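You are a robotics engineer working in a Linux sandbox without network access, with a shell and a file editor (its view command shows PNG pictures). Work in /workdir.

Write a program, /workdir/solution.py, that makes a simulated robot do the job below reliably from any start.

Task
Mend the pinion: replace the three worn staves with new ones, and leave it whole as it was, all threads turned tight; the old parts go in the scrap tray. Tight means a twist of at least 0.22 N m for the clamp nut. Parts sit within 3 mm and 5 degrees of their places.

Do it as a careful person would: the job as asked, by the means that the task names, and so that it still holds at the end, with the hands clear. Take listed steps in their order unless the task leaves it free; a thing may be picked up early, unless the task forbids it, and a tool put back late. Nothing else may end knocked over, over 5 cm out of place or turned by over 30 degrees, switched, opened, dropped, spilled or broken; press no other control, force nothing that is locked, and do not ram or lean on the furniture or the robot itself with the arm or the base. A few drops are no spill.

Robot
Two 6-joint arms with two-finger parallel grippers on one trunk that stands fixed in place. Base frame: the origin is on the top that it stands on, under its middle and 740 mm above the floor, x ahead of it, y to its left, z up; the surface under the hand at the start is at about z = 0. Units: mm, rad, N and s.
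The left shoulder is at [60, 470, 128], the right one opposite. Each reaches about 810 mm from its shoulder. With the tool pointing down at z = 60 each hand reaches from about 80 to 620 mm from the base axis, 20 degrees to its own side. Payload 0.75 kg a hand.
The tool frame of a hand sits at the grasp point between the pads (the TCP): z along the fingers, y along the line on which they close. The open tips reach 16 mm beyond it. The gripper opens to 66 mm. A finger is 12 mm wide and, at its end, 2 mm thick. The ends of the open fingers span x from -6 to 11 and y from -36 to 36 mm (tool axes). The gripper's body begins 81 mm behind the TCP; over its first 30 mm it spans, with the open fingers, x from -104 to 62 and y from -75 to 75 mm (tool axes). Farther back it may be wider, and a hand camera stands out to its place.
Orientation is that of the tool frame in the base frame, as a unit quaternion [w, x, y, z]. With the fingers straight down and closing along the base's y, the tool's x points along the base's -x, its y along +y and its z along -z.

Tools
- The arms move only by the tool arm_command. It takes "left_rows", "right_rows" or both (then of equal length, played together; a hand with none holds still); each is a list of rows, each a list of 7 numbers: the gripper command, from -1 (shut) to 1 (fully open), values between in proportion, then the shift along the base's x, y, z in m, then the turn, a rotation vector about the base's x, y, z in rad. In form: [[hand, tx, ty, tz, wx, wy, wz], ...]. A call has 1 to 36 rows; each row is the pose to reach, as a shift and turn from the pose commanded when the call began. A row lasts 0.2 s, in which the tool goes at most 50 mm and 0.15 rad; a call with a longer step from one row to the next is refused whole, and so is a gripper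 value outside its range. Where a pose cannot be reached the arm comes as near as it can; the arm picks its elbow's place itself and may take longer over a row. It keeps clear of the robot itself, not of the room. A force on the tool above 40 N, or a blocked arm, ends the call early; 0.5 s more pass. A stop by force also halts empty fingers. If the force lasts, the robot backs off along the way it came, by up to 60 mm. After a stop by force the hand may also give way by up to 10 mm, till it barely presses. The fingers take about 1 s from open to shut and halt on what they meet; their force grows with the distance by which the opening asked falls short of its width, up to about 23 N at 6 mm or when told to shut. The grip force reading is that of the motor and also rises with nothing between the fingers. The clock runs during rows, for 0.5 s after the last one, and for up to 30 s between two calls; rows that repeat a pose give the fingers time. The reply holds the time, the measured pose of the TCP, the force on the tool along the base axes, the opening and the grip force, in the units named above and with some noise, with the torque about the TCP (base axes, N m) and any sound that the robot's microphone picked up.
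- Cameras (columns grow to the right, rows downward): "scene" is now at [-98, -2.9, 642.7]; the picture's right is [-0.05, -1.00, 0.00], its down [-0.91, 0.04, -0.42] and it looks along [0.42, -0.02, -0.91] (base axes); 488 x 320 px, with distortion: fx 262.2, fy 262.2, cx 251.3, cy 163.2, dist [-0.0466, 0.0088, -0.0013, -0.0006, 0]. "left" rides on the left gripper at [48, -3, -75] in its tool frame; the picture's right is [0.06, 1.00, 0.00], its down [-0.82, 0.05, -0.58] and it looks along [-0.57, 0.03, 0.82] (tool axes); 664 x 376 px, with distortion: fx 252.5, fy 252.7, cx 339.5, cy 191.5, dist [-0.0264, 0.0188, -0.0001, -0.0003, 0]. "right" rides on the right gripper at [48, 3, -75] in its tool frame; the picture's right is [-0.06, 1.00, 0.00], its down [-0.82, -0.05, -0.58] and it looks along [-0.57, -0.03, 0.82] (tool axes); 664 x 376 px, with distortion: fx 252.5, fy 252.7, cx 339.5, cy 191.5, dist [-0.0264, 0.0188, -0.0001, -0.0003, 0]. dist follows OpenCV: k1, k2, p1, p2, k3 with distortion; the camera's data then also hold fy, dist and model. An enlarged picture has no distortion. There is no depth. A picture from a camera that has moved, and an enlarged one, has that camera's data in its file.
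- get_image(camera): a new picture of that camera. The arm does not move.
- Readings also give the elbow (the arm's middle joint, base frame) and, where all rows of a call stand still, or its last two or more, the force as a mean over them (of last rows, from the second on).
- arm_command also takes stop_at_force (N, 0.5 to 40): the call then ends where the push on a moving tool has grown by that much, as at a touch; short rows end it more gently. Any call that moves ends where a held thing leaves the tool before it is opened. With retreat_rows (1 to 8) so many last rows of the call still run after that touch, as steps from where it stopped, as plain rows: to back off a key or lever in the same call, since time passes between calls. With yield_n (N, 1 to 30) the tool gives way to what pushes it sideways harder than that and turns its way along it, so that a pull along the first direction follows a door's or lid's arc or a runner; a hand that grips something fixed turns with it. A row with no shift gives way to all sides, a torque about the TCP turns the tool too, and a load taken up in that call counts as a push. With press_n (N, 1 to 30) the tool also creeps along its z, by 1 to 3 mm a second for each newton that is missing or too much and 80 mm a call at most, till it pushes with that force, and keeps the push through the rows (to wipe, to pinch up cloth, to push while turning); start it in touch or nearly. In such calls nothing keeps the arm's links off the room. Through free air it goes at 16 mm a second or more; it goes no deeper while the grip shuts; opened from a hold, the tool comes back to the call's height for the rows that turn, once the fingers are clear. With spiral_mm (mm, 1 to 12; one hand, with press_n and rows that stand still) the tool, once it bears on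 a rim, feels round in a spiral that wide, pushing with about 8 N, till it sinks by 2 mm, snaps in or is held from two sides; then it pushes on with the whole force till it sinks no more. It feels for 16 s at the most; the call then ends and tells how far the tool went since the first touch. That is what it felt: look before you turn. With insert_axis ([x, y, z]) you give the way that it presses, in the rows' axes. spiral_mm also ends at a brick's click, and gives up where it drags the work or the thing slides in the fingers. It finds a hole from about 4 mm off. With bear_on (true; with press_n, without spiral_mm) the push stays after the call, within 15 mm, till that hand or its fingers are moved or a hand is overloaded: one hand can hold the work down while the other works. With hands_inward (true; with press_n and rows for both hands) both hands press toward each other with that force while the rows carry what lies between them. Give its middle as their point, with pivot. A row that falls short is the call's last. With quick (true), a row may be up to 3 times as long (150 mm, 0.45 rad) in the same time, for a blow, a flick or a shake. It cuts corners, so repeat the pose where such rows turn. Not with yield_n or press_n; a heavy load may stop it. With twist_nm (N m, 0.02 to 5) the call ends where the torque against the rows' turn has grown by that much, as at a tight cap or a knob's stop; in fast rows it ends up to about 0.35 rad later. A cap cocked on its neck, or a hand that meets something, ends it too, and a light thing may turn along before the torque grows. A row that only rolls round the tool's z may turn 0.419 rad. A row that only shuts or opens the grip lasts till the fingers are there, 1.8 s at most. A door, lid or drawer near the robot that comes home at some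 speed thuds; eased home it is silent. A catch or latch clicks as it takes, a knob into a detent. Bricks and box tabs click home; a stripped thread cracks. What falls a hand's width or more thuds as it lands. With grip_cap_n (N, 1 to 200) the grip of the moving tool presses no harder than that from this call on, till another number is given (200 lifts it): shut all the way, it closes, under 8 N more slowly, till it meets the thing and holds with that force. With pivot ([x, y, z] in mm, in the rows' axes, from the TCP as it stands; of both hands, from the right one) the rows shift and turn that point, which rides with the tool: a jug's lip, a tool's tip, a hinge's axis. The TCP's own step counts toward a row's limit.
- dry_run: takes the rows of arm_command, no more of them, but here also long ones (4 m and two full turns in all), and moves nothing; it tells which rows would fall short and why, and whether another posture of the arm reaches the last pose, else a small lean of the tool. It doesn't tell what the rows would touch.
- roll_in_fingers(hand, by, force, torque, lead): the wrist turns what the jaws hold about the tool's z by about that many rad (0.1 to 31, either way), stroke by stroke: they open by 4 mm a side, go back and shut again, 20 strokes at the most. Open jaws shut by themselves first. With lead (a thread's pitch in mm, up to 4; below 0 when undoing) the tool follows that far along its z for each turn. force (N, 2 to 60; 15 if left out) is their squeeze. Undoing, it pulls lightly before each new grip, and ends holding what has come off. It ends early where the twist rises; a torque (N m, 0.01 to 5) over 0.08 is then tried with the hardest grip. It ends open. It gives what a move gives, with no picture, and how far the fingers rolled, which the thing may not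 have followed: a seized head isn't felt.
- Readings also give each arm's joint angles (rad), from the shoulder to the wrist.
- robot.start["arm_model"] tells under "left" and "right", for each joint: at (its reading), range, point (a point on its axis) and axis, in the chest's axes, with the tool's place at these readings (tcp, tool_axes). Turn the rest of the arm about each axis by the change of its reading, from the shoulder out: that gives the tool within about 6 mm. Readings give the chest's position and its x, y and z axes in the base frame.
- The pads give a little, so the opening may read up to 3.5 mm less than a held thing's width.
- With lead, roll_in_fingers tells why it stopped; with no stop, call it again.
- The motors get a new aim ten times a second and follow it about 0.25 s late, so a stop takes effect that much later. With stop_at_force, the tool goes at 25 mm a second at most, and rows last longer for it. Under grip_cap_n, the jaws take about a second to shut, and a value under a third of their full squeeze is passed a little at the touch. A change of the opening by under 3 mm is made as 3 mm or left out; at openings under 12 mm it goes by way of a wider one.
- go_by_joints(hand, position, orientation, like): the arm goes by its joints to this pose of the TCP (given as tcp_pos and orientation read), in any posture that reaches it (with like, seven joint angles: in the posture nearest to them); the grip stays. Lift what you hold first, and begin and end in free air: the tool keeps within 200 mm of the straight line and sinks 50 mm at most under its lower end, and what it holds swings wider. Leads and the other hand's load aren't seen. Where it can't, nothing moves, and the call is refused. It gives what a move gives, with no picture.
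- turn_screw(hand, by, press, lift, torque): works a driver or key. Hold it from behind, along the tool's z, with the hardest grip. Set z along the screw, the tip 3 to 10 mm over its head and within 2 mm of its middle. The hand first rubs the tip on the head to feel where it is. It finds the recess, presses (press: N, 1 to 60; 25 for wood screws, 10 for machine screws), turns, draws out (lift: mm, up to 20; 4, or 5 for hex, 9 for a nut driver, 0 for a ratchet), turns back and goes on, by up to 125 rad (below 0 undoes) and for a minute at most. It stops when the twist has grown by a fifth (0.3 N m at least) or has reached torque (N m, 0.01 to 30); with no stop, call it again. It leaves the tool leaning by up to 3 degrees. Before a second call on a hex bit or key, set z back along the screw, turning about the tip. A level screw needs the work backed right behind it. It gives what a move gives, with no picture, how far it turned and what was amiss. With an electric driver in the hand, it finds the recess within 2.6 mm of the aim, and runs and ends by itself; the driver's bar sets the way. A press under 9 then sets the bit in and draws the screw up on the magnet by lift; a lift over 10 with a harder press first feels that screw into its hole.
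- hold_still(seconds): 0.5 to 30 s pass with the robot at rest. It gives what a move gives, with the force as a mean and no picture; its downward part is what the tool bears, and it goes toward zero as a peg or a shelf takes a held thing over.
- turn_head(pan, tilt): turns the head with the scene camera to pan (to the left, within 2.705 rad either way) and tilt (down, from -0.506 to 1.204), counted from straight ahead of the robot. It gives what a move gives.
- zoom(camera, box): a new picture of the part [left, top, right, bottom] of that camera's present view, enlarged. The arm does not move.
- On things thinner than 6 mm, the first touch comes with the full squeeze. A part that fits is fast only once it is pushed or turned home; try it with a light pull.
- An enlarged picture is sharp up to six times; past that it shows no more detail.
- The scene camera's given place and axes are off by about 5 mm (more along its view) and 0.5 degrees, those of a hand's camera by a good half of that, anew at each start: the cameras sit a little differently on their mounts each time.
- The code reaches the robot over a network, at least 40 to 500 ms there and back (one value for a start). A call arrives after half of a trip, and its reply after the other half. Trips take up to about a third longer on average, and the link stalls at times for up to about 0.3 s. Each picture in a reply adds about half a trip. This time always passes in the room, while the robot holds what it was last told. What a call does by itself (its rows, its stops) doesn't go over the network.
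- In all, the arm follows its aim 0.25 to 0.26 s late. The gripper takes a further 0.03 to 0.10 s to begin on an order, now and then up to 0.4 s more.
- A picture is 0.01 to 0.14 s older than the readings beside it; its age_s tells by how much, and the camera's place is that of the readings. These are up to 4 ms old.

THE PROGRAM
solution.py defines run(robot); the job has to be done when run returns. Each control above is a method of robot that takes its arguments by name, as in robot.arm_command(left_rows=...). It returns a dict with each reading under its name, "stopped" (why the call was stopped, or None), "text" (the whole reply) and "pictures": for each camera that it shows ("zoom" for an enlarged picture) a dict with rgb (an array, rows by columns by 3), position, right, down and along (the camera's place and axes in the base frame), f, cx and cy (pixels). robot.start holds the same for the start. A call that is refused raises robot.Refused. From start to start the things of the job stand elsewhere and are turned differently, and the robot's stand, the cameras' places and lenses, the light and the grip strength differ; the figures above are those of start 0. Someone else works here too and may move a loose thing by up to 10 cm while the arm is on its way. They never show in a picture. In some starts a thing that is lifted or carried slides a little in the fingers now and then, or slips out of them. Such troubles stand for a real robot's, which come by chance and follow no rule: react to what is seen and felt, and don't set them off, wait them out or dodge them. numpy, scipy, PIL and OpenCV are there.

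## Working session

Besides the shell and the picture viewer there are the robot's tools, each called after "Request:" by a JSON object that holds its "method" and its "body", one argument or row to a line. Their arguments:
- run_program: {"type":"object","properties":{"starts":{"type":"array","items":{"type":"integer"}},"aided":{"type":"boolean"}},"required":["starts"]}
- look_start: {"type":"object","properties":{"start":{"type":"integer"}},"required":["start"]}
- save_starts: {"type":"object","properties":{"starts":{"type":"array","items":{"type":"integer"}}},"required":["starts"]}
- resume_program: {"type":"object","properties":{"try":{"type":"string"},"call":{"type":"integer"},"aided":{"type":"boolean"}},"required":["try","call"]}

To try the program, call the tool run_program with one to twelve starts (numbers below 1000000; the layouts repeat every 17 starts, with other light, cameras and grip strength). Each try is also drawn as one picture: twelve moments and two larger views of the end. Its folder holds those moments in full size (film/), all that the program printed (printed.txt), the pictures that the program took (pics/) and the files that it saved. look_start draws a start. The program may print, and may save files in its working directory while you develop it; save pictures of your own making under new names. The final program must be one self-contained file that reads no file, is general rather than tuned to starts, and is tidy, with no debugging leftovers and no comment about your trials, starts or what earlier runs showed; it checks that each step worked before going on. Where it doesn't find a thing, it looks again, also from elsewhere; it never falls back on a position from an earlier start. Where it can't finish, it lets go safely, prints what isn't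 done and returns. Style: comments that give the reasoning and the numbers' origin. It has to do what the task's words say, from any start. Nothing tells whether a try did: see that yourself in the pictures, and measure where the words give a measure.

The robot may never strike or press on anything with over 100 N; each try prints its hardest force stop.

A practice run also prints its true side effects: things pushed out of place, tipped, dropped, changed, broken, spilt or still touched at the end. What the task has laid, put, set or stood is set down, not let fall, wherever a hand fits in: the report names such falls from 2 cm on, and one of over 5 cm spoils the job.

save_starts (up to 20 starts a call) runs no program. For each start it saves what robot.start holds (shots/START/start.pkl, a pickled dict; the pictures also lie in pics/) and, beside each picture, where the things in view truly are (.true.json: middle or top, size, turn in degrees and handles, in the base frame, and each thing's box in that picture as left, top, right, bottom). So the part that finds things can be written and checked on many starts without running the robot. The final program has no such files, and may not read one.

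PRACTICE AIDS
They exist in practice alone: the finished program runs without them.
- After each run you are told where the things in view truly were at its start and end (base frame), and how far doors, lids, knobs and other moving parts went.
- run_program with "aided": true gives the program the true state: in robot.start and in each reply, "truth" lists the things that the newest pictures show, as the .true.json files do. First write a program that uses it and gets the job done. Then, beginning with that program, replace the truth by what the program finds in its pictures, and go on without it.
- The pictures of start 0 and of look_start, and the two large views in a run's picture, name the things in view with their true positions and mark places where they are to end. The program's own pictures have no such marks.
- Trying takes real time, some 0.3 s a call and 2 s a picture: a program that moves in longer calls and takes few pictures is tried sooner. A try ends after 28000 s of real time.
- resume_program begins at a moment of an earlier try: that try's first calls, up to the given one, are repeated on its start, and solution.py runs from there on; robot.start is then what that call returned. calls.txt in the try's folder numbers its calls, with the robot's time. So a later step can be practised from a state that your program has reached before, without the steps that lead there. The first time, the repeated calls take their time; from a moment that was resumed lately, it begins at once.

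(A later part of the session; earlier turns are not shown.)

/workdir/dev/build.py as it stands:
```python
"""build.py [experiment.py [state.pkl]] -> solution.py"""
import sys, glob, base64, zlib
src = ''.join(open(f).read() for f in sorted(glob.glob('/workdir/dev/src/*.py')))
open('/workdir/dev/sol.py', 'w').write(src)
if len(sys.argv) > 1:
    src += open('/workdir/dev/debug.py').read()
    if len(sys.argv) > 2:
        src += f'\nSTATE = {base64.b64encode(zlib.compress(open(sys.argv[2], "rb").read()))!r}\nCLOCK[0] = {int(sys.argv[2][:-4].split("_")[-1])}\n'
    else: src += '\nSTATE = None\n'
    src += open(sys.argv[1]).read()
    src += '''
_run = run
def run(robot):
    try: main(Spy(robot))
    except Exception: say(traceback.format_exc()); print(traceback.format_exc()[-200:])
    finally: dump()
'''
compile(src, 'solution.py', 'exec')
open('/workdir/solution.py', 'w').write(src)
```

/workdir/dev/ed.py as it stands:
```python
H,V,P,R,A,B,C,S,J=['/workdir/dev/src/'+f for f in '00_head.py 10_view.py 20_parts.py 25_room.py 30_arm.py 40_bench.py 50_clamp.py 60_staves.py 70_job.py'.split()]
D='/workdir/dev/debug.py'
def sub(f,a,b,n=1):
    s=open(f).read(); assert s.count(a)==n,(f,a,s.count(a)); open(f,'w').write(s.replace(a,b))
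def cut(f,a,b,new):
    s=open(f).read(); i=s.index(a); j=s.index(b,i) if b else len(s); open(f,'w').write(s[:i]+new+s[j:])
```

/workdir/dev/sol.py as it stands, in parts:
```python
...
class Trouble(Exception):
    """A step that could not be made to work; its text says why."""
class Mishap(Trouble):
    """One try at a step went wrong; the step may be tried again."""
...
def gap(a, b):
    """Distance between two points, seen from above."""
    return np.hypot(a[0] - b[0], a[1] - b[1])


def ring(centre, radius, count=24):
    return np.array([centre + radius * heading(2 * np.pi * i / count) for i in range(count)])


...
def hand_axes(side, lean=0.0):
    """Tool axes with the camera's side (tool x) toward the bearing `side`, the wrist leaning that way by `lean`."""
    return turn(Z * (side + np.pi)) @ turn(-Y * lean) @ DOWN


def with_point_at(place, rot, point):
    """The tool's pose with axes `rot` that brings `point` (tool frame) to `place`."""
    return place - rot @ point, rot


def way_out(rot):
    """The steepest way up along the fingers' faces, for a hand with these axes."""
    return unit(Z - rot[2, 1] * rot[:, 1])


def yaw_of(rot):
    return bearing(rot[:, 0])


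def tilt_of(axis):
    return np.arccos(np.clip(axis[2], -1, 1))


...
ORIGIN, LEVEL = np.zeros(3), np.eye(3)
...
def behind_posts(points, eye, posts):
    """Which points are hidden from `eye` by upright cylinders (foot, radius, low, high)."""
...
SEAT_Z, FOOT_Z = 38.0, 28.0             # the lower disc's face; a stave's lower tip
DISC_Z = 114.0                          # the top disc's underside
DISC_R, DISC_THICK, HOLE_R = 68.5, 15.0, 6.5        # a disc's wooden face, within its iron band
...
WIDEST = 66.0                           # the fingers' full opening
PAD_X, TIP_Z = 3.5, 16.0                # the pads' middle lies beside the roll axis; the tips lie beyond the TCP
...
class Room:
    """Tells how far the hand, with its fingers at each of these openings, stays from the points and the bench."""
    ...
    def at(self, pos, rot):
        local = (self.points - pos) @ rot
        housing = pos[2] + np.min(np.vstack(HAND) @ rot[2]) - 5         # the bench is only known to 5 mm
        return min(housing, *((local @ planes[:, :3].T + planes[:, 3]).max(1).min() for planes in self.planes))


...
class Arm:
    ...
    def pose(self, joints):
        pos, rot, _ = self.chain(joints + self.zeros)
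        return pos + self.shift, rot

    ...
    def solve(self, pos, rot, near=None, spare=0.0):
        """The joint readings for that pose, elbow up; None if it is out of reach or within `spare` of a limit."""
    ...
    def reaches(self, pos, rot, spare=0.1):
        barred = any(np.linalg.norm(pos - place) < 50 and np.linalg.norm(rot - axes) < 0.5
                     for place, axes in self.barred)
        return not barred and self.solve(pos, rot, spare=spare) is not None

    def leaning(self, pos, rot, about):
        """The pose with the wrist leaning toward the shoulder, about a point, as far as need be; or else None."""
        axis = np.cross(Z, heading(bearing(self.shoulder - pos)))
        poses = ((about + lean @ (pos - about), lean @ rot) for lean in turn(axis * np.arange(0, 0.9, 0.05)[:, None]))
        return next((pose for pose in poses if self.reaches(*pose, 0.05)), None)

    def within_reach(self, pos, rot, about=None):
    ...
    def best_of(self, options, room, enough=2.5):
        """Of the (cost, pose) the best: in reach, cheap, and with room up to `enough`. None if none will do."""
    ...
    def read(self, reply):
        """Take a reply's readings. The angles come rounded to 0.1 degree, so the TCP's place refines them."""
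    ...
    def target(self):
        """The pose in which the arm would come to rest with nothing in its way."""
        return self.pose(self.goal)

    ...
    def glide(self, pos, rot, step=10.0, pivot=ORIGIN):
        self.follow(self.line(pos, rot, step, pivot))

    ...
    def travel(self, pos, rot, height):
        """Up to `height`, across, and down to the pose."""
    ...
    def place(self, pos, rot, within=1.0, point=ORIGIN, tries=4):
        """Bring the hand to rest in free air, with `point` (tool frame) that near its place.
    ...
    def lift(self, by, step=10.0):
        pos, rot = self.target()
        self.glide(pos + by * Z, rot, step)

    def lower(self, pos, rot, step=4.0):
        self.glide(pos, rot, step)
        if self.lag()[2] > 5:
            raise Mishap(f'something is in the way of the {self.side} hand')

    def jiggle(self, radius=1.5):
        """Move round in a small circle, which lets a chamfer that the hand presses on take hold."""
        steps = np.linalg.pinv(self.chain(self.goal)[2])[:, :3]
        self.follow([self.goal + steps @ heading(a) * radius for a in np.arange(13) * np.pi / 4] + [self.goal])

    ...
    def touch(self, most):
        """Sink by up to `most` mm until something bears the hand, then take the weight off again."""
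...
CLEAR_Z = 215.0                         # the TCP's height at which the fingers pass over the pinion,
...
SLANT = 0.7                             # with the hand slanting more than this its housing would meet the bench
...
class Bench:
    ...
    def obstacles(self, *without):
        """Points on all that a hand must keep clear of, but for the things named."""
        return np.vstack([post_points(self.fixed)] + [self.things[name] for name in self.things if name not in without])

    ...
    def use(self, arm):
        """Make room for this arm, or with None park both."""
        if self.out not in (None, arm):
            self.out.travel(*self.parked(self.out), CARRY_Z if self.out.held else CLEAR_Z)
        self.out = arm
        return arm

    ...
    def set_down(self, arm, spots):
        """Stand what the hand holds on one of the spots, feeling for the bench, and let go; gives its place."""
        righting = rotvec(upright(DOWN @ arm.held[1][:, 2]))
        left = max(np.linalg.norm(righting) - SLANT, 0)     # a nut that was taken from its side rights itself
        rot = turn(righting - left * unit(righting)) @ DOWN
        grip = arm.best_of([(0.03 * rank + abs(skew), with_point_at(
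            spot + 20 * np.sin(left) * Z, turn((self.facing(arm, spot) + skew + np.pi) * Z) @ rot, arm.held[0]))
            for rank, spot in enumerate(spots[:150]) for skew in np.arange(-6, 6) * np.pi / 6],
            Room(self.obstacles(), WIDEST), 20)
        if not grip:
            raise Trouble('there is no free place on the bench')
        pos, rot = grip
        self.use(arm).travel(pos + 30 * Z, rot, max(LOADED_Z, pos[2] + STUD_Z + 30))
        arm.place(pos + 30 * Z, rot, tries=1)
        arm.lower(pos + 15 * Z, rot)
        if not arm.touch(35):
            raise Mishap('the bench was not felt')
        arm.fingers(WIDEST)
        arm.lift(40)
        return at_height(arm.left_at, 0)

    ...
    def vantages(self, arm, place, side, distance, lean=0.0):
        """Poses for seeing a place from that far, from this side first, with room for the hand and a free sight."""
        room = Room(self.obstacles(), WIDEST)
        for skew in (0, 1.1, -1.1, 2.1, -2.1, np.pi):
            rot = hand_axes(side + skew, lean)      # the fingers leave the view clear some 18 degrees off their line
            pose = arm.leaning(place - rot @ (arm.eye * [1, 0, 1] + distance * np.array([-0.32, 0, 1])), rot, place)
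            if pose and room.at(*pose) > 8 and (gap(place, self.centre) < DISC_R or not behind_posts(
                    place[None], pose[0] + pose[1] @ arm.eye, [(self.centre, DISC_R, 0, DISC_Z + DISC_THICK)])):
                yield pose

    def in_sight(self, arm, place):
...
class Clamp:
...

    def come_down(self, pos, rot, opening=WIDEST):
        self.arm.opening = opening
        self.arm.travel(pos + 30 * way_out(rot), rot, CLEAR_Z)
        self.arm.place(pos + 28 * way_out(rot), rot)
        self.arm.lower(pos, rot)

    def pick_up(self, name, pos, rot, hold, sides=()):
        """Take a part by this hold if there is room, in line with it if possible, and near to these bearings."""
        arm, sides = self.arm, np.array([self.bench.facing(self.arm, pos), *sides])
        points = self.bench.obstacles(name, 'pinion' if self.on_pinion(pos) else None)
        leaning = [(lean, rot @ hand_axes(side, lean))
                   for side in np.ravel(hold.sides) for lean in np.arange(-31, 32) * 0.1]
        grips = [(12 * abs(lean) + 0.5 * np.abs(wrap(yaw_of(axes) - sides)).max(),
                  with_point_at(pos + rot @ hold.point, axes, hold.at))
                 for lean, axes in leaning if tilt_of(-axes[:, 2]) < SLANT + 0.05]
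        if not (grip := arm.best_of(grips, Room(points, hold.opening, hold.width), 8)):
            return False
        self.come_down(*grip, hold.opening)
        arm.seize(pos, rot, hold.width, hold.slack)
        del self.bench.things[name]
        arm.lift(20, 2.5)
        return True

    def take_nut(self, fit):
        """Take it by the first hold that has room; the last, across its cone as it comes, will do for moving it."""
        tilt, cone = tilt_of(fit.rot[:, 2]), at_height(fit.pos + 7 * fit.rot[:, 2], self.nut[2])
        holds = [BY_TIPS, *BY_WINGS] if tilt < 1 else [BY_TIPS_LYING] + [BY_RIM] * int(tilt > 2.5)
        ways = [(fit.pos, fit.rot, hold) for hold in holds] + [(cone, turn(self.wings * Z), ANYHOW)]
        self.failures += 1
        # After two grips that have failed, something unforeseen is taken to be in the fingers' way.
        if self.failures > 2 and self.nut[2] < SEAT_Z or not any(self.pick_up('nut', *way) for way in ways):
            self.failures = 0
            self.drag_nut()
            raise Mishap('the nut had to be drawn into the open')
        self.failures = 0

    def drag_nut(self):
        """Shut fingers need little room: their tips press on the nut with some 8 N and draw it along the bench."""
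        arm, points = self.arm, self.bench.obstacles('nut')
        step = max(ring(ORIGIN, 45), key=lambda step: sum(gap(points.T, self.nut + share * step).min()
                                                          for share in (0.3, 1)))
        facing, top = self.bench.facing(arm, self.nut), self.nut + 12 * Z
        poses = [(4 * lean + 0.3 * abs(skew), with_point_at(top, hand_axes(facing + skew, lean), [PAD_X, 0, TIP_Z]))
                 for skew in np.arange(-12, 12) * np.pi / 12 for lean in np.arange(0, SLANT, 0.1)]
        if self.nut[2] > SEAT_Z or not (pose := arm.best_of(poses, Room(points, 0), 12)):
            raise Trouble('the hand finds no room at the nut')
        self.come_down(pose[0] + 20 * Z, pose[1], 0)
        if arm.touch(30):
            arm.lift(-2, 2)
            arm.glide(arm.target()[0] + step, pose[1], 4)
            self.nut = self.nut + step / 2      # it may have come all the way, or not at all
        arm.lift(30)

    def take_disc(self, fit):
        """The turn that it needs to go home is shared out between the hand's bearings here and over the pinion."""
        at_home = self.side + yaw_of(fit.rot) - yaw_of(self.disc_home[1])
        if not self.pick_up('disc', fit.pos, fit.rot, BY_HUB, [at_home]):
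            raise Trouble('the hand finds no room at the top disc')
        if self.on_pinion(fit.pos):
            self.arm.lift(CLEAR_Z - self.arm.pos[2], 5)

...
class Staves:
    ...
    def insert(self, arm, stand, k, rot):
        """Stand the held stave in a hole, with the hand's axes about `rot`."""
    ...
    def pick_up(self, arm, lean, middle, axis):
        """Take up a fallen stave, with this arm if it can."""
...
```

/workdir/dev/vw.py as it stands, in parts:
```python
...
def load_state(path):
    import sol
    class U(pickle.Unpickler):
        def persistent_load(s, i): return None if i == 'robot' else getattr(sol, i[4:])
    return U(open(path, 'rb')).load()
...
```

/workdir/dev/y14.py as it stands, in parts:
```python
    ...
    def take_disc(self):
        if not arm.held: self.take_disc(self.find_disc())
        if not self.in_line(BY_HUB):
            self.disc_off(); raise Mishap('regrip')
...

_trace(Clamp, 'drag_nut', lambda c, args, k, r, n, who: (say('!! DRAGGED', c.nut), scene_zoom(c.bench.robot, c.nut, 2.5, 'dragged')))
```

```bash
cd /workdir && cat > /tmp/e5.py <<'EOF'
import sys; sys.path.insert(0,'/workdir/dev')
from ed import *
sub(A, "        return next((pose for pose in poses if self.reaches(*pose, 0.05)), None)\n",
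       "        return next((pose for pose in poses if self.solve(*pose, spare=0.05) is not None), None)\n")
sub(B, '''            if pose and room.at(*pose) > 8 and (gap(place, self.centre) < DISC_R or not behind_posts(
                    place[None], pose[0] + pose[1] @ arm.eye, [(self.centre, DISC_R, 0, DISC_Z + DISC_THICK)])):
                yield pose
''', '''            if pose and arm.reaches(*pose, 0.05) and room.at(*pose) > 8:
                pinion, eye = (self.centre, DISC_R, 0, DISC_Z + DISC_THICK), pose[0] + pose[1] @ arm.eye
                if gap(place, self.centre) < DISC_R or not behind_posts(place[None], eye, [pinion]):
                    yield pose
''')
sub(B, "arm.touch(35)", "arm.touch(45)")
cut(C, "    def drag_nut(self):", "    def take_disc(self, fit):", '''    def drag_nut(self):
        """Shut fingers need little room: their tips press on the nut with some 8 N and draw it along the bench."""
        arm, points = self.arm, self.bench.obstacles('nut')
        facing, top = self.bench.facing(arm, self.nut), self.nut + 12 * Z
        poses = [(4 * lean + 0.3 * abs(skew), with_point_at(top, hand_axes(facing + skew, lean), [PAD_X, 0, TIP_Z]))
                 for skew in np.arange(-12, 12) * np.pi / 12 for lean in np.arange(0, SLANT, 0.1)]
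        steps = sorted(ring(ORIGIN, 45), key=lambda step: -sum(gap(points.T, top + s * step).min() for s in (0.3, 1)))
        for step in steps[:12] if self.nut[2] < SEAT_Z else []:
            within = [(cost, (pos, rot)) for cost, (pos, rot) in poses if arm.reaches(pos + step, rot)]
            if pose := arm.best_of(within, Room(points, 0), 12):
                self.come_down(pose[0] + 20 * Z, pose[1], 0)
                if arm.touch(30):
                    arm.lift(-2, 2)
                    arm.glide(arm.target()[0] + step, pose[1], 4)
                    self.nut = self.nut + step / 2      # it may have come all the way, or not at all
                arm.lift(30)
                return
        raise Trouble('the hand finds no room at the nut')

''')
EOF
python3 /tmp/e5.py; awk 'length > 120 {print FILENAME": "FNR": "length}' dev/src/*.py; python3 dev/build.py dev/y14.py; cat > /tmp/t.py <<'EOF'
import sys, glob, time; sys.path.insert(0,'/workdir/dev')
from vw import *
class Stop(Exception): pass
for s,p in ((0,(266,-30,0)),(1,(334,22,0))):
    st=sorted(glob.glob(f'/workdir/runs/048_start{s}/state_nut_off_*.pkl'),key=lambda f:int(f[:-4].split('_')[-1]))[-1]
    bench,clamp,_=load_state(st); arm=clamp.arm
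    def come(pos,rot,o): print('come',pos,np.degrees(yaw_of(rot)),np.degrees(tilt_of(-rot[:,2])), sys._getframe(1).f_locals['step'], Room(bench.obstacles('nut'),0).at(pos-20*Z,rot)); raise Stop
    clamp.come_down=come
    for q in (p,{0:(271,-30,0),1:(331,18,0)}[s]):
        clamp.nut=np.array(q,float); t=time.time()
        try: clamp.drag_nut()
        except Stop: pass
        except Trouble as e: print(e)
        print(s,q,bench.centre,time.time()-t)
EOF
python3 /tmp/t.py
```

```text
come [272.09 -29.15  47.18] 7.971545465708706 34.37746770784941 [38.97 22.5   0.  ] 2.9584333351297936
0 (266, -30, 0) [192.39  44.55   0.  ] 1.9426233768463135
the hand finds no room at the nut
0 (271, -30, 0) [192.39  44.55   0.  ] 3.8084161281585693
the hand finds no room at the nut
1 (334, 22, 0) [243.24  -9.32   0.  ] 2.6261703968048096
the hand finds no room at the nut
1 (331, 18, 0) [243.24  -9.32   0.  ] 2.88150691986084
```

```bash
cd /workdir && cat > /tmp/e6.py <<'EOF'
import sys; sys.path.insert(0,'/workdir/dev')
from ed import *
cut(C, "    def come_down(self, pos, rot, opening=WIDEST):", "    def pick_up(self", "")
sub(A, "    def jiggle(self, radius=1.5):", '''    def come_down(self, pos, rot, opening=WIDEST):
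        self.opening = opening
        self.travel(pos + 30 * way_out(rot), rot, CLEAR_Z)
        self.place(pos + 28 * way_out(rot), rot)
        self.lower(pos, rot)

    def jiggle(self, radius=1.5):''')
cut(C, "    def drag_nut(self):", "    def take_disc(self, fit):", '''    def drag_nut(self, arm):
        """Shut fingers need little room: their tips press on the nut with some 8 N and draw it along the bench."""
        points, facing, top = self.bench.obstacles('nut'), self.bench.facing(arm, self.nut), self.nut + 12 * Z
        poses = [(4 * lean + 0.3 * abs(skew), with_point_at(top, hand_axes(facing + skew, lean), [PAD_X, 0, TIP_Z]))
                 for skew in np.arange(-12, 12) * np.pi / 12 for lean in np.arange(0, SLANT, 0.1)]
        steps = sorted(ring(ORIGIN, 45), key=lambda step: -sum(gap(points.T, top + s * step).min() for s in (0.3, 1)))
        for step in steps[:10]:
            within = [(cost, (pos, rot)) for cost, (pos, rot) in poses if arm.reaches(pos + step, rot)]
            if pose := arm.best_of(within, Room(points, 0), 12):
                self.bench.use(arm).come_down(pose[0] + 20 * Z, pose[1], 0)
                if arm.touch(30):
                    arm.lift(-2, 2)
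                    arm.glide(arm.target()[0] + step, pose[1], 4)
                    self.nut = self.nut + step / 2      # it may have come all the way, or not at all
                arm.lift(30)
                return True
        return False

''')
cut(C, "        self.failures += 1\n", "    def drag_nut(self, arm):", '''        # After two grips that have failed on the bench, something unforeseen is taken to be in the fingers' way.
        on_bench, self.failures = self.nut[2] < SEAT_Z, self.failures + 1
        taken = not (on_bench and self.failures > 2) and any(self.pick_up('nut', *way) for way in ways)
        self.failures = 0
        if not taken:
            arms = sorted(self.bench.arms, key=lambda arm: arm is not self.arm)
            if on_bench and any(self.drag_nut(arm) for arm in arms):
                raise Mishap('the nut had to be drawn into the open')
            raise Trouble('the hand finds no room at the nut')

''')
s=open(C).read(); print(s.count('self.come_down(')); open(C,'w').write(s.replace('self.come_down(','self.arm.come_down(').replace("        self.arm.come_down(*grip, hold.opening)","        arm.come_down(*grip, hold.opening)").replace("            self.arm.come_down(pos, rot)","            arm.come_down(pos, rot)"))
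EOF
python3 /tmp/e6.py; grep -n come_down dev/src/*.py; awk 'length > 120 {print FILENAME": "FNR": "length}' dev/src/*.py; sed -i "s/say('!! DRAGGED', c.nut)/say('!! DRAGGED', args[0].side, r, c.nut)/" dev/y14.py; python3 dev/build.py dev/y14.py
```

```text
3
dev/src/30_arm.py:288:    def come_down(self, pos, rot, opening=WIDEST):
dev/src/50_clamp.py:131:        arm.come_down(*grip, hold.opening)
dev/src/50_clamp.py:161:                self.bench.use(arm).come_down(pose[0] + 20 * Z, pose[1], 0)
dev/src/50_clamp.py:191:            arm.come_down(pos, rot)
dev/src/50_clamp.py:215:        self.arm.come_down(*with_point_at(self.nut + BY_TIPS.point, hand_axes(side), BY_TIPS.at))
```

Request:
{"method": "run_program", "body": {
  "starts": [0,1,2,9]
}}

```text
start 0: the program ran to its end; ended at 1591 s after 611 calls; force stops 0; side effects: none; picture: runs/049_start0/film.png
truly, at the start (base frame, mm): pale stave middle [298.0, 333.0, 54.0], turned -94.0 degrees; pale stave middle [230.0, 75.0, 76.0], turned -90.0 degrees; pale stave middle [294.0, 273.0, 54.0], turned -94.0 degrees; pale stave middle [160.0, 75.0, 76.0], turned -90.0 degrees; pale stave middle [290.0, 213.0, 54.0], turned -94.0 degrees; pale stave middle [160.0, 5.0, 76.0], turned -90.0 degrees; top disc middle [195.0, 40.0, 133.0], turned -90.0 degrees; clamp nut middle [195.0, 40.0, 165.0], turned -90.0 degrees; worn stave middle [145.0, 40.0, 76.0], turned -90.0 degrees; scrap top [234.0, -188.0, 4.0], turned -118.0 degrees; stave rack middle [294.0, 273.0, 8.0], turned -94.0 degrees; lantern leaflet middle [459.0, -210.0, 133.0], turned -90.0 degrees; scrap tray middle [234.0, -188.0, 18.0], turned -118.0 degrees
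truly, at the end (base frame, mm): pale stave middle [195.0, -10.0, 76.0], turned -90.0 degrees; pale stave middle [298.0, 333.0, 54.0], turned -94.0 degrees; pale stave middle [245.0, 40.0, 76.0], turned -90.0 degrees; pale stave middle [294.0, 273.0, 54.0], turned -94.0 degrees; pale stave middle [160.0, 75.0, 76.0], turned -90.0 degrees; pale stave middle [290.0, 213.0, 54.0], turned -94.0 degrees; pale stave middle [160.0, 5.0, 76.0], turned -90.0 degrees; top disc middle [195.0, 40.0, 133.0], turned -90.0 degrees; clamp nut middle [366.0, 95.0, 9.0], turned -77.0 degrees; worn stave middle [230.0, 5.0, 76.0], turned -90.0 degrees; worn stave middle [145.0, 40.0, 76.0], turned -90.0 degrees; scrap top [234.0, -188.0, 4.0], turned -118.0 degrees; stave rack middle [294.0, 273.0, 8.0], turned -94.0 degrees; lantern leaflet middle [459.0, -210.0, 133.0], turned -90.0 degrees; scrap tray middle [234.0, -188.0, 18.0], turned -118.0 degrees
n n NUT regrip

start 1: the program ran to its end; ended at 1487 s after 556 calls; force stops 0; side effects: lp nut was dropped, not set down; picture: runs/049_start1/film.png
truly, at the start (base frame, mm): pale stave middle [245.0, -60.0, 76.0], turned -90.0 degrees; pale stave middle [402.0, 280.0, 54.0], turned -108.0 degrees; pale stave middle [280.0, 25.0, 76.0], turned -90.0 degrees; pale stave middle [384.0, 223.0, 54.0], turned -108.0 degrees; pale stave middle [210.0, 25.0, 76.0], turned -90.0 degrees; pale stave middle [365.0, 166.0, 54.0], turned -108.0 degrees; pale stave middle [210.0, -45.0, 76.0], turned -90.0 degrees; top disc middle [245.0, -10.0, 133.0], turned -90.0 degrees; clamp nut middle [245.0, -10.0, 165.0], turned -90.0 degrees; worn stave middle [280.0, -45.0, 76.0], turned -90.0 degrees; worn stave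 middle [245.0, 40.0, 76.0], turned -90.0 degrees; worn stave middle [195.0, -10.0, 76.0], turned -90.0 degrees; scrap top [218.0, -265.0, 4.0], turned -106.0 degrees; scrap tray middle [218.0, -265.0, 18.0], turned -106.0 degrees; stave rack middle [384.0, 223.0, 8.0], turned -108.0 degrees; lantern leaflet middle [510.0, -273.0, 133.0], turned -101.0 degrees
truly, at the end (base frame, mm): pale stave middle [245.0, -60.0, 76.0], turned -90.0 degrees; pale stave middle [402.0, 280.0, 54.0], turned -108.0 degrees; pale stave middle [295.0, -10.0, 76.0], turned -90.0 degrees; pale stave middle [280.0, 25.0, 76.0], turned -90.0 degrees; pale stave middle [384.0, 223.0, 54.0], turned -108.0 degrees; pale stave middle [210.0, 25.0, 76.0], turned -90.0 degrees; pale stave middle [365.0, 166.0, 54.0], turned -108.0 degrees; pale stave middle [210.0, -45.0, 76.0], turned -90.0 degrees; top disc middle [245.0, -10.0, 133.0], turned -90.0 degrees; clamp nut middle [328.0, -158.0, 13.0], turned -47.0 degrees; worn stave middle [280.0, -45.0, 76.0], turned -90.0 degrees; worn stave middle [245.0, 40.0, 76.0], turned -90.0 degrees; worn stave middle [195.0, -10.0, 76.0], turned -90.0 degrees; scrap top [217.0, -268.0, 4.0], turned -105.0 degrees; lantern leaflet middle [510.0, -273.0, 133.0], turned -101.0 degrees; scrap tray middle [217.0, -268.0, 18.0], turned -105.0 degrees
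n n n n n

start 2: the program ran to its end; ended at 1029 s after 333 calls; force stops 0; side effects: none; picture: runs/049_start2/film.png
truly, at the start (base frame, mm): pale stave middle [121.0, 337.0, 54.0], turned -83.0 degrees; pale stave middle [128.0, 277.0, 54.0], turned -83.0 degrees; pale stave middle [110.0, 75.0, 76.0], turned -90.0 degrees; pale stave middle [135.0, 217.0, 54.0], turned -83.0 degrees; pale stave middle [110.0, 5.0, 76.0], turned -90.0 degrees; top disc middle [145.0, 40.0, 133.0], turned -90.0 degrees; clamp nut middle [145.0, 40.0, 165.0], turned -90.0 degrees; worn stave middle [95.0, 40.0, 76.0], turned -90.0 degrees; scrap top [152.0, -180.0, 4.0], turned -126.0 degrees; stave rack middle [128.0, 277.0, 8.0], turned -83.0 degrees; lantern leaflet middle [401.0, -137.0, 133.0], turned -96.0 degrees
truly, at the end (base frame, mm): pale stave middle [145.0, -10.0, 76.0], turned -90.0 degrees; pale stave middle [121.0, 337.0, 54.0], turned -83.0 degrees; pale stave middle [195.0, 40.0, 76.0], turned -90.0 degrees; pale stave middle [128.0, 277.0, 54.0], turned -83.0 degrees; pale stave middle [110.0, 75.0, 76.0], turned -90.0 degrees; pale stave middle [135.0, 217.0, 54.0], turned -83.0 degrees; pale stave middle [110.0, 5.0, 76.0], turned -90.0 degrees; top disc middle [145.0, 40.0, 133.0], turned -90.0 degrees; worn stave middle [180.0, 5.0, 76.0], turned -90.0 degrees; scrap top [152.0, -180.0, 4.0], turned -126.0 degrees; lantern leaflet middle [401.0, -137.0, 133.0], turned -96.0 degrees; stave rack middle [128.0, 277.0, 8.0], turned -83.0 degrees; scrap tray middle [152.0, -180.0, 18.0], turned -126.0 degrees
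NUT the nut was not found

start 9: the program ran to its end; ended at 389 s after 149 calls; force stops 0; side effects: none; picture: runs/049_start9/film.png
truly, at the start (base frame, mm): pale stave middle [295.0, -60.0, 76.0], turned -90.0 degrees; pale stave middle [228.0, 289.0, 54.0], turned -114.0 degrees; pale stave middle [330.0, 25.0, 76.0], turned -90.0 degrees; pale stave middle [204.0, 234.0, 54.0], turned -114.0 degrees; pale stave middle [260.0, 25.0, 76.0], turned -90.0 degrees; pale stave middle [179.0, 179.0, 54.0], turned -114.0 degrees; pale stave middle [260.0, -45.0, 76.0], turned -90.0 degrees; top disc middle [295.0, -10.0, 133.0], turned -90.0 degrees; clamp nut middle [295.0, -10.0, 165.0], turned -90.0 degrees; worn stave middle [330.0, -45.0, 76.0], turned -90.0 degrees; worn stave middle [295.0, 40.0, 76.0], turned -90.0 degrees; worn stave middle [245.0, -10.0, 76.0], turned -90.0 degrees; scrap top [257.0, -291.0, 4.0], turned -88.0 degrees; stave rack middle [204.0, 234.0, 8.0], turned -114.0 degrees; scrap tray middle [257.0, -291.0, 18.0], turned -88.0 degrees; lantern leaflet middle [582.0, -183.0, 133.0], turned -88.0 degrees
truly, at the end (base frame, mm): pale stave middle [228.0, 289.0, 54.0], turned -114.0 degrees; pale stave middle [330.0, 25.0, 76.0], turned -90.0 degrees; pale stave middle [204.0, 234.0, 54.0], turned -114.0 degrees; pale stave middle [260.0, 25.0, 76.0], turned -90.0 degrees; pale stave middle [179.0, 179.0, 54.0], turned -114.0 degrees; pale stave middle [260.0, -45.0, 76.0], turned -90.0 degrees; top disc middle [295.0, -10.0, 133.0], turned -90.0 degrees; clamp nut middle [395.0, -172.0, 13.0], turned -81.0 degrees; worn stave middle [330.0, -45.0, 76.0], turned -90.0 degrees; worn stave middle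 [295.0, 40.0, 76.0], turned -90.0 degrees; worn stave middle [245.0, -10.0, 76.0], turned -90.0 degrees; scrap top [257.0, -291.0, 4.0], turned -88.0 degrees; lantern leaflet middle [582.0, -183.0, 133.0], turned -88.0 degrees; scrap tray middle [257.0, -291.0, 18.0], turned -88.0 degrees; stave rack middle [204.0, 234.0, 8.0], turned -114.0 degrees
NUT the right arm was stopped: stopped in row 5 (right hand): the held thing left the tool; the commanded pose is now the measured one
^^^^^^^^^^
  File "solution.py", line 833, in play
    raise Mishap(f'the {self.side} arm was stopped: {stopped or "it lost its hold"}')
<run_path>.Mishap: the right arm was stopped: it lost its hold
```

```bash
cd /workdir && ls runs | tail -8 && ls runs/049_start9 && cat runs/049_start9/say.txt | head -120
```

```text
048_start12
048_start16
048_start2
048_start4
049_start0
049_start1
049_start2
049_start9
calls.txt
film
film.png
pics
printed.txt
say.txt
solution.py
state_nut_off_28.pkl
state_survey_0.pkl
state_take_nut_140.pkl
views.pkl
[0 0s] == survey real 0
[0 0s] CHECKPOINT survey
[3 3s] FIT find_fingers<survey [-2.84 -0.55 -0.87] moved [-5.71 -0.38  3.22] [-0.34  0.16 -0.13] share 0.99 n 83
[3 3s] FIT find_fingers<survey [-2.84 -0.54 -0.85] moved [-2.84 -0.54 -0.85] [-0.31  0.17 -0.13] share 0.98 n 82
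[3 3s] FIT find_fingers<survey [-2.84 -0.53 -0.85] moved [ 0.03 -0.7  -4.94] [-0.3   0.15 -0.1 ] share 0.96 n 81
[6 7s] FIT find_fingers<survey [ 2.71 -0.65 -6.87] moved [-0.17 -0.81 -2.78] [ 0.51  0.07 -0.77] share 0.82 n 64
[6 7s] FIT find_fingers<survey [-0.62  2.29  3.19] moved [-0.62  2.29  3.19] [-0.01 -0.06  0.05] share 0.99 n 82
[6 7s] FIT find_fingers<survey [-0.62  2.28  3.2 ] moved [ 2.25  2.44 -0.88] [-0.02 -0.06  0.04] share 0.99 n 82
[8 8s] LEAFLET [ 586.29 -175.99    6.05] 0.95
[9 8s] FIT find_pinion<survey [296.33  -6.08 119.05] moved [-5.67 -0.08  5.05] [ 0.02 -0.59  0.32] share 0.90 n 243
[10 8s] LEAFLET [ 586.25 -175.88    5.97] 0.96
[10 8s] OBLONG rack [205. 240.   0.] 65.00
[11 8s] LEAFLET [ 586.25 -175.97    6.01] 0.97
[11 8s] OBLONG tray [ 265. -288.    0.] 90.00
[12 16s]   l.travel (1) calibrate pos [283.9  24.7 235.3] lag [-0.4 -0.4  0.3] w 66.00 tz 0.01 
[13 16s] FIT calibrate<survey [285.92 -18.84 116.79] moved [-14.12 -12.7    2.79] [-2.59  1.27 -2.4 ] share 0.90 n 221
[13 16s] CAL left [0.02] [-0.44  0.12  0.06 -2.36  1.52  1.24] [ 1.74 -2.78  0.03] [ 50.48  -2.53 -74.9 ]
[14 21s]   l.travel (1) calibrate pos [266.3 -10.3 213.2] lag [ 1.1 -0.8 -1.8] w 66.00 tz 0.01 
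[15 21s] FIT calibrate<survey [300.71  -7.13 114.29] moved [ 0.68 -0.98  0.29] [-0.45 -0.09 -0.12] share 0.81 n 196
[15 21s] CAL left [0.16 0.14] [-0.32  0.2  -0.02 -2.19  1.74  1.45] [ 2.84 -2.65  0.07] [ 50.5   -2.45 -74.91]
[16 28s]   l.travel (1) calibrate pos [324.   19.  210.2] lag [ 0.6 -0.9 -4.8] w 66.00 tz -0.03 
[17 28s] FIT calibrate<survey [300.46  -6.45 115.37] moved [ 0.42 -0.3   1.37] [ 0.12  0.24 -0.01] share 0.84 n 195
[17 28s] CAL left [0.59 0.29 0.84] [-0.36  0.34 -0.18 -2.3   1.66  1.41] [ 1.5  -1.96  0.09] [ 50.3   -2.54 -74.91]
[18 33s]   l.travel (1) calibrate pos [263.3  67.8 210.5] lag [ 0.6 -0.2  0.5] w 66.00 tz -0.02 
[19 33s] FIT calibrate<survey [299.94  -5.28 114.23] moved [-0.1   0.86  0.23] [ 0.12 -0.29  0.38] share 0.80 n 166
[19 33s] CAL left [0.63 0.34 0.76 0.39] [ 0.1   0.4  -0.4  -2.34  1.87  1.79] [ 5.25 -0.5  -0.24] [ 50.34  -2.55 -74.69]
[20 38s]   l.travel (1) use pos [289.9 400.7 320.7] lag [-0.1  0.7  0.7] w 66.00 tz -0.02 
[21 44s]   r.travel (1) calibrate pos [283.2 -37.9 234.7] lag [-0.7 -0.7 -0.3] w 66.00 tz 0.01 
[22 44s] FIT calibrate<survey [298.21 -17.58 112.76] moved [ -1.82 -11.44  -1.24] [-2.14  0.28 -1.28] share 0.89 n 237
[22 44s] CAL right [0.01] [-0.04  0.01 -0.06  0.75 -1.94 -1.14] [ 0.53 -0.55 -0.03] [ 47.9    0.67 -78.4 ]
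[23 48s]   r.travel (1) calibrate pos [323.4 -32.6 215.1] lag [ 0.2 -0.2  0.1] w 66.00 tz -0.08 
[24 48s] FIT calibrate<survey [300.4   -6.16 114.28] moved [ 0.37 -0.02  0.28] [ 0.23 -0.21  0.11] share 0.86 n 206
[24 48s] CAL right [0.15 0.16] [ 0.05  0.06 -0.11  0.67 -1.76 -1.03] [ 1.15 -0.34 -0.01] [ 47.91   0.59 -78.41]
[25 55s]   r.travel (1) calibrate pos [265.2  -2.  215.2] lag [-0.1  0.4  0.2] w 66.00 tz 0.01 
[26 55s] FIT calibrate<survey [299.78  -6.63 115.49] moved [-0.25 -0.49  1.49] [-0.08 -0.51 -0.19] share 0.88 n 212
[26 55s] CAL right [0.64 0.32 0.84] [-0.32  0.15 -0.2   0.94 -1.78 -1.35] [-0.58  0.33 -0.01] [ 47.65   0.79 -78.42]
[27 60s]   r.travel (1) calibrate pos [261.3 -80.6 209.3] lag [-0.6 -0.7 -0.7] w 66.00 tz 0.00 
[28 60s] FIT calibrate<survey [300.22  -5.91 115.73] moved [0.18 0.24 1.73] [ 0.14 -0.48 -0.18] share 0.75 n 153
[28 60s] CAL right [0.86 0.36 0.78 0.47] [ 0.1  -0.17  0.26  0.94 -1.79 -0.94] [ 3.68  0.28 -0.38] [ 47.68   0.83 -78.23]
[28 60s] == nut_off real 46
[28 60s] CHECKPOINT nut_off
[29 64s]   r.travel (1) look_down pos [304.4  -6.  216.4] lag [ 0.4 -0.7  0.5] w 66.00 tz 0.03 
[30 64s] FIT see_nut<find_nut [299.93  -5.91 163.27] moved [-0.1   0.23 -0.73] [-0.47 -2.   90.66] share 0.65 n 207
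[31 70s]   r.travel (1) come_down pos [300.9  -6.8 206.5] lag [ 0.7 -0.2  0.3] w 66.00 tz 0.04 
[32 72s]   r.place (1) come_down pos [299.7  -7.2 203.9] lag [0. 0. 0.] w 66.00 tz 0.00 
[33 75s]   r.lower (1) come_down pos [301.1  -4.8 173.9] lag [ 0.9  1.8 -2.4] w 66.00 tz 0.04 
[34 77s]   r.fingers 34.00 (1) stand_fork pos [300.6  -5.3 175.9] lag [ 0.4  1.3 -0.3] w 34.00 tz -0.02 
[35 81s]   r.roll 3.60 (1) spin pos [298.4  -4.8 176.5] lag [-1.7  1.5  0.3] w 34.20 tz -0.06 
[36 83s]   r.fingers 66.00 (1) end_stroke pos [298.1  -4.7 176.5] lag [-2.   1.6  0.3] w 66.00 tz -0.02 
[37 87s]   r.roll -3.69 (1) stand_fork pos [299.3  -4.4 176.3] lag [-0.9  2.2  0. ] w 66.00 tz -0.06 
[39 91s]   r.place (2) stand_fork pos [300.6  -7.4 176.7] lag [ 0.2 -0.3 -0.2] w 66.00 tz 0.01 
[40 93s]   r.fingers 34.00 (1) stand_fork pos [300.3  -9.5 177.5] lag [-0.1 -2.4  0.7] w 34.00 tz 0.07 
[41 97s]   r.roll 3.69 (1) spin pos [298.1  -6.8 178.7] lag [-2.2  0.   1.8] w 34.20 tz -0.11 
[42 99s]   r.fingers 66.00 (1) end_stroke pos [298.3  -5.9 180.2] lag [-2.   0.9  3.3] w 66.00 tz -0.04 
[43 103s]   r.roll -3.69 (1) stand_fork pos [297.7  -7.5 179.9] lag [-2.7 -0.4  3. ] w 66.00 tz 0.11 
[47 111s]   r.place (4) stand_fork pos [300.9  -5.9 178.1] lag [0.3 0.3 0. ] w 66.00 tz 0.03 
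[48 113s]   r.fingers 34.00 (1) stand_fork pos [300.5  -5.9 178.2] lag [-0.1  0.3  0.2] w 34.00 tz -0.01 
[49 117s]   r.roll 3.69 (1) spin pos [298.4  -5.7 178.5] lag [-2.   0.2  0.4] w 34.00 tz 0.02 
[50 120s]   r.fingers 66.00 (1) end_stroke pos [298.2  -5.5 178.6] lag [-2.3  0.4  0.6] w 66.00 tz -0.01 
[51 124s]   r.roll -3.69 (1) stand_fork pos [299.3  -5.5 178. ] lag [-1.3  0.7 -0.1] w 66.00 tz 0.10 
[52 126s]   r.fingers 34.00 (1) stand_fork pos [298.5  -6.1 178.4] lag [-2.1  0.1  0.3] w 34.00 tz -0.07 
[53 130s]   r.roll 3.69 (1) spin pos [298.5  -4.8 178.6] lag [-2.   1.1  0.5] w 34.20 tz -0.11 
[54 132s]   r.fingers 66.00 (1) end_stroke pos [298.3  -4.6 178.6] lag [-2.2  1.3  0.5] w 66.00 tz -0.04 
[55 136s]   r.roll -3.69 (1) stand_fork pos [298.8  -5.4 178.5] lag [-1.9  0.8  0.5] w 66.00 tz 0.00 
[56 138s]   r.place (1) stand_fork pos [300.4  -6.2 178.3] lag [0. 0. 0.] w 66.00 tz 0.03 
[57 141s]   r.fingers 34.00 (1) stand_fork pos [300.2  -6.7 177.5] lag [-0.2 -0.5 -0.8] w 34.00 tz 0.03 
[58 145s]   r.roll 3.69 (1) spin pos [298.5  -5.6 179.4] lag [-1.7  0.3  1.1] w 34.00 tz -0.02 
[59 147s]   r.fingers 66.00 (1) end_stroke pos [298.7  -6.1 179.7] lag [-1.5 -0.2  1.3] w 66.00 tz 0.01 
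[60 151s]   r.roll -3.69 (1) stand_fork pos [298.5  -6.  179.7] lag [-1.8  0.3  1.3] w 66.00 tz -0.03 
[61 153s]   r.place (1) stand_fork pos [299.6  -6.  181. ] lag [0. 0. 0.] w 66.00 tz 0.06 
[62 155s]   r.fingers 34.00 (1) stand_fork pos [298.6  -7.  181.1] lag [-1.  -1.   0.1] w 34.00 tz -0.02 
[63 159s]   r.roll 3.69 (1) spin pos [298.4  -5.8 181.5] lag [-1.1 -0.1  0.4] w 34.00 tz -0.09 
[64 161s]   r.fingers 66.00 (1) end_stroke pos [298.8  -6.2 181.5] lag [-0.7 -0.5  0.5] w 66.00 tz -0.01 
[65 165s]   r.roll -3.69 (1) stand_fork pos [297.7  -7.2 181.2] lag [-2.  -1.2  0.2] w 66.00 tz -0.02 
[69 173s]   r.place (4) stand_fork pos [299.9  -6.4 181.8] lag [-0.1  0.1  0.1] w 66.00 tz 0.02 
[70 175s]   r.fingers 34.00 (1) stand_fork pos [299.3  -7.1 182.6] lag [-0.7 -0.6  1. ] w 34.00 tz 0.00 
[71 179s]   r.roll 3.69 (1) spin pos [298.3  -6.2 183.8] lag [-1.5  0.   2.1] w 34.00 tz -0.09 
[72 181s]   r.fingers 66.00 (1) end_stroke pos [298.2  -6.  183.9] lag [-1.7  0.2  2.2] w 66.00 tz -0.03 
[73 185s]   r.roll -3.69 (1) stand_fork pos [298.7  -4.7 182.3] lag [-1.3  1.8  0.7] w 66.00 tz 0.09 
[74 187s]   r.place (1) stand_fork pos [299.9  -6.4 181. ] lag [0. 0. 0.] w 66.00 tz -0.01 
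[75 189s]   r.fingers 34.00 (1) stand_fork pos [300.2  -5.7 181.1] lag [0.3 0.7 0.1] w 34.00 tz 0.00 
[76 193s]   r.roll 3.69 (1) spin pos [298.3  -5.6 181.8] lag [-1.4  0.5  0.8] w 34.40 tz -0.04 
[77 195s]   r.fingers 66.00 (1) end_stroke pos [298.9  -5.9 181.9] lag [-0.9  0.2  0.8] w 66.00 tz 0.01 
[78 199s]   r.roll -3.69 (1) stand_fork pos [299.2  -5.1 183. ] lag [-0.7  1.3  2. ] w 66.00 tz 0.07 
[79 201s]   r.fingers 34.00 (1) stand_fork pos [298.9  -5.  183.2] lag [-1.   1.4  2.2] w 34.00 tz -0.04 
[80 205s]   r.roll 3.69 (1) spin pos [298.5  -5.9 184. ] lag [-1.3  0.3  3. ] w 34.20 tz -0.09 
[81 208s]   r.fingers 66.00 (1) end_stroke pos [298.2  -5.7 184. ] lag [-1.6  0.4  3. ] w 66.00 tz -0.03 
[82 212s]   r.roll -3.69 (1) stand_fork pos [298.8  -6.  184.1] lag [-1.1  0.4  3.1] w 66.00 tz 0.05 
[83 214s]   r.fingers 34.00 (1) stand_fork pos [298.7  -5.7 184.4] lag [-1.2  0.7  3.4] w 34.00 tz -0.04 
[84 218s]   r.roll 3.69 (1) spin pos [298.5  -6.1 183.6] lag [-1.3 -0.   2.6] w 34.40 tz -0.09 
[85 220s]   r.fingers 66.00 (1) end_stroke pos [298.2  -5.9 183.7] lag [-1.6  0.2  2.7] w 66.00 tz -0.01 
[86 227s]   r.travel (1) use pos [ 289.4 -399.4  321.7] lag [-0.6  0.6  1.7] w 66.00 tz -0.03 
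[87 227s] LEAFLET [ 586.06 -175.88    6.18] 0.98
[87 227s] SPOTS 100 [array([  76., -180.,    0.])]
[88 227s] LEAFLET [ 586.13 -175.86    6.14] 0.97
[88 227s] SPOTS 96 [array([ 400., -156.,    0.])]
[89 233s]   r.travel (1) look_down pos [303.   -6.1 225.1] lag [-1.  -1.   1.2] w 66.00 tz 0.01 
[90 233s] FIT see_nut<find_nut [299.96  -5.81 171.42] moved [ 0.03  0.1  -0.57] [-0.21 -1.63 83.14] share 0.75 n 247
[91 237s]   r.travel (1) come_down pos [300.7  -6.6 210.8] lag [ 0.  -0.7  0.4] w 66.00 tz -0.01 
[94 243s]   r.place (3) come_down pos [300.1  -5.4 209.3] lag [-0.2  0.2  0.4] w 66.00 tz 0.02 
[95 246s]   r.lower (1) come_down pos [300.3  -5.4 180.6] lag [-0.3  0.5  0.2] w 66.00 tz 0.00 
[96 248s]   r.fingers 0 (1) seize pos [299.6  -6.2 180.3] lag [-1.  -0.3 -0.1] w 53.20 tz 0.02 
[98 256s]   r.twist 2.56 (2) comes_along pos [300.5  -6.7 181.1] lag [ 1.1 -1.3  0.7] w 53.20 tz 0.02 
[99 258s]   r.lift 6.20 (1) comes_along pos [300.7  -6.4 181.5] lag [ 1.3 -1.  -5.2] w 53.20 tz -0.04 
[100 260s]   r.lift -5.15 (1) comes_along pos [300.6  -6.5 181.4] lag [ 1.1 -1.1 -0. ] w 53.20 tz 0.02 
[101 262s]   r.fingers 66.00 (1) comes_along pos [300.3  -6.3 181.5] lag [ 1.4 -0.2 -1.7] w 66.00 tz -0.02 
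[102 268s]   r.travel (1) look_down pos [304.1  -4.1 222.5] lag [ 0.1  0.9 -0.8] w 66.00 tz 0.07 
[103 268s] FIT see_nut<find_nut [299.8   -4.82 172.81] moved [-0.16  0.99  1.39] [ 0.27 -0.54 49.02] share 0.71 n 237
[104 273s]   r.travel (1) come_down pos [301.6  -3.6 209. ] lag [ 1.2  1.7 -2.8] w 66.00 tz 0.03 
[108 281s]   r.place (4) come_down pos [299.3  -7.  211.4] lag [-0.4 -0.7  0.6] w 66.00 tz 0.00 
[109 284s]   r.lower (1) come_down pos [300.2  -4.3 183.8] lag [-0.2  1.   2. ] w 66.00 tz 0.03 
[110 286s]   r.fingers 0 (1) seize pos [299.1  -5.4 183.7] lag [-1.3 -0.2  1.9] w 53.20 tz -0.02 
[112 295s]   r.twist 3.15 (2) comes_along pos [300.9  -7.1 184.4] lag [ 1.6 -2.7  2.6] w 53.20 tz -0.09 
[113 298s]   r.lift 8.07 (1) comes_along pos [301.   -6.7 184.8] lag [ 1.7 -2.3 -5.1] w 53.20 tz -0.07 
[114 299s]   r.lift -5.06 (1) comes_along pos [301.1  -6.8 184.7] lag [ 1.8 -2.5 -0.2] w 53.20 tz -0.10 
[115 301s]   r.fingers 66.00 (1) comes_along pos [301.2  -5.  185. ] lag [ 2.1 -0.8 -2.2] w 66.00 tz -0.04 
[116 307s]   r.travel (1) look_down pos [302.7  -4.9 224.6] lag [-1.2 -0.9 -0.2] w 66.00 tz -0.08 
[117 307s] FIT see_nut<find_nut [299.92  -5.87 173.29] moved [ 0.11 -1.05  0.47] [ 0.17 -0.83 49.12] share 0.74 n 248
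[118 312s]   r.travel (1) come_down pos [300.7  -6.2 212.5] lag [0.2 0.1 0.2] w 66.00 tz -0.02 
[122 320s]   r.place (4) come_down pos [300.7  -6.  209.9] lag [ 0.1  0.1 -0.1] w 66.00 tz -0.01 
```

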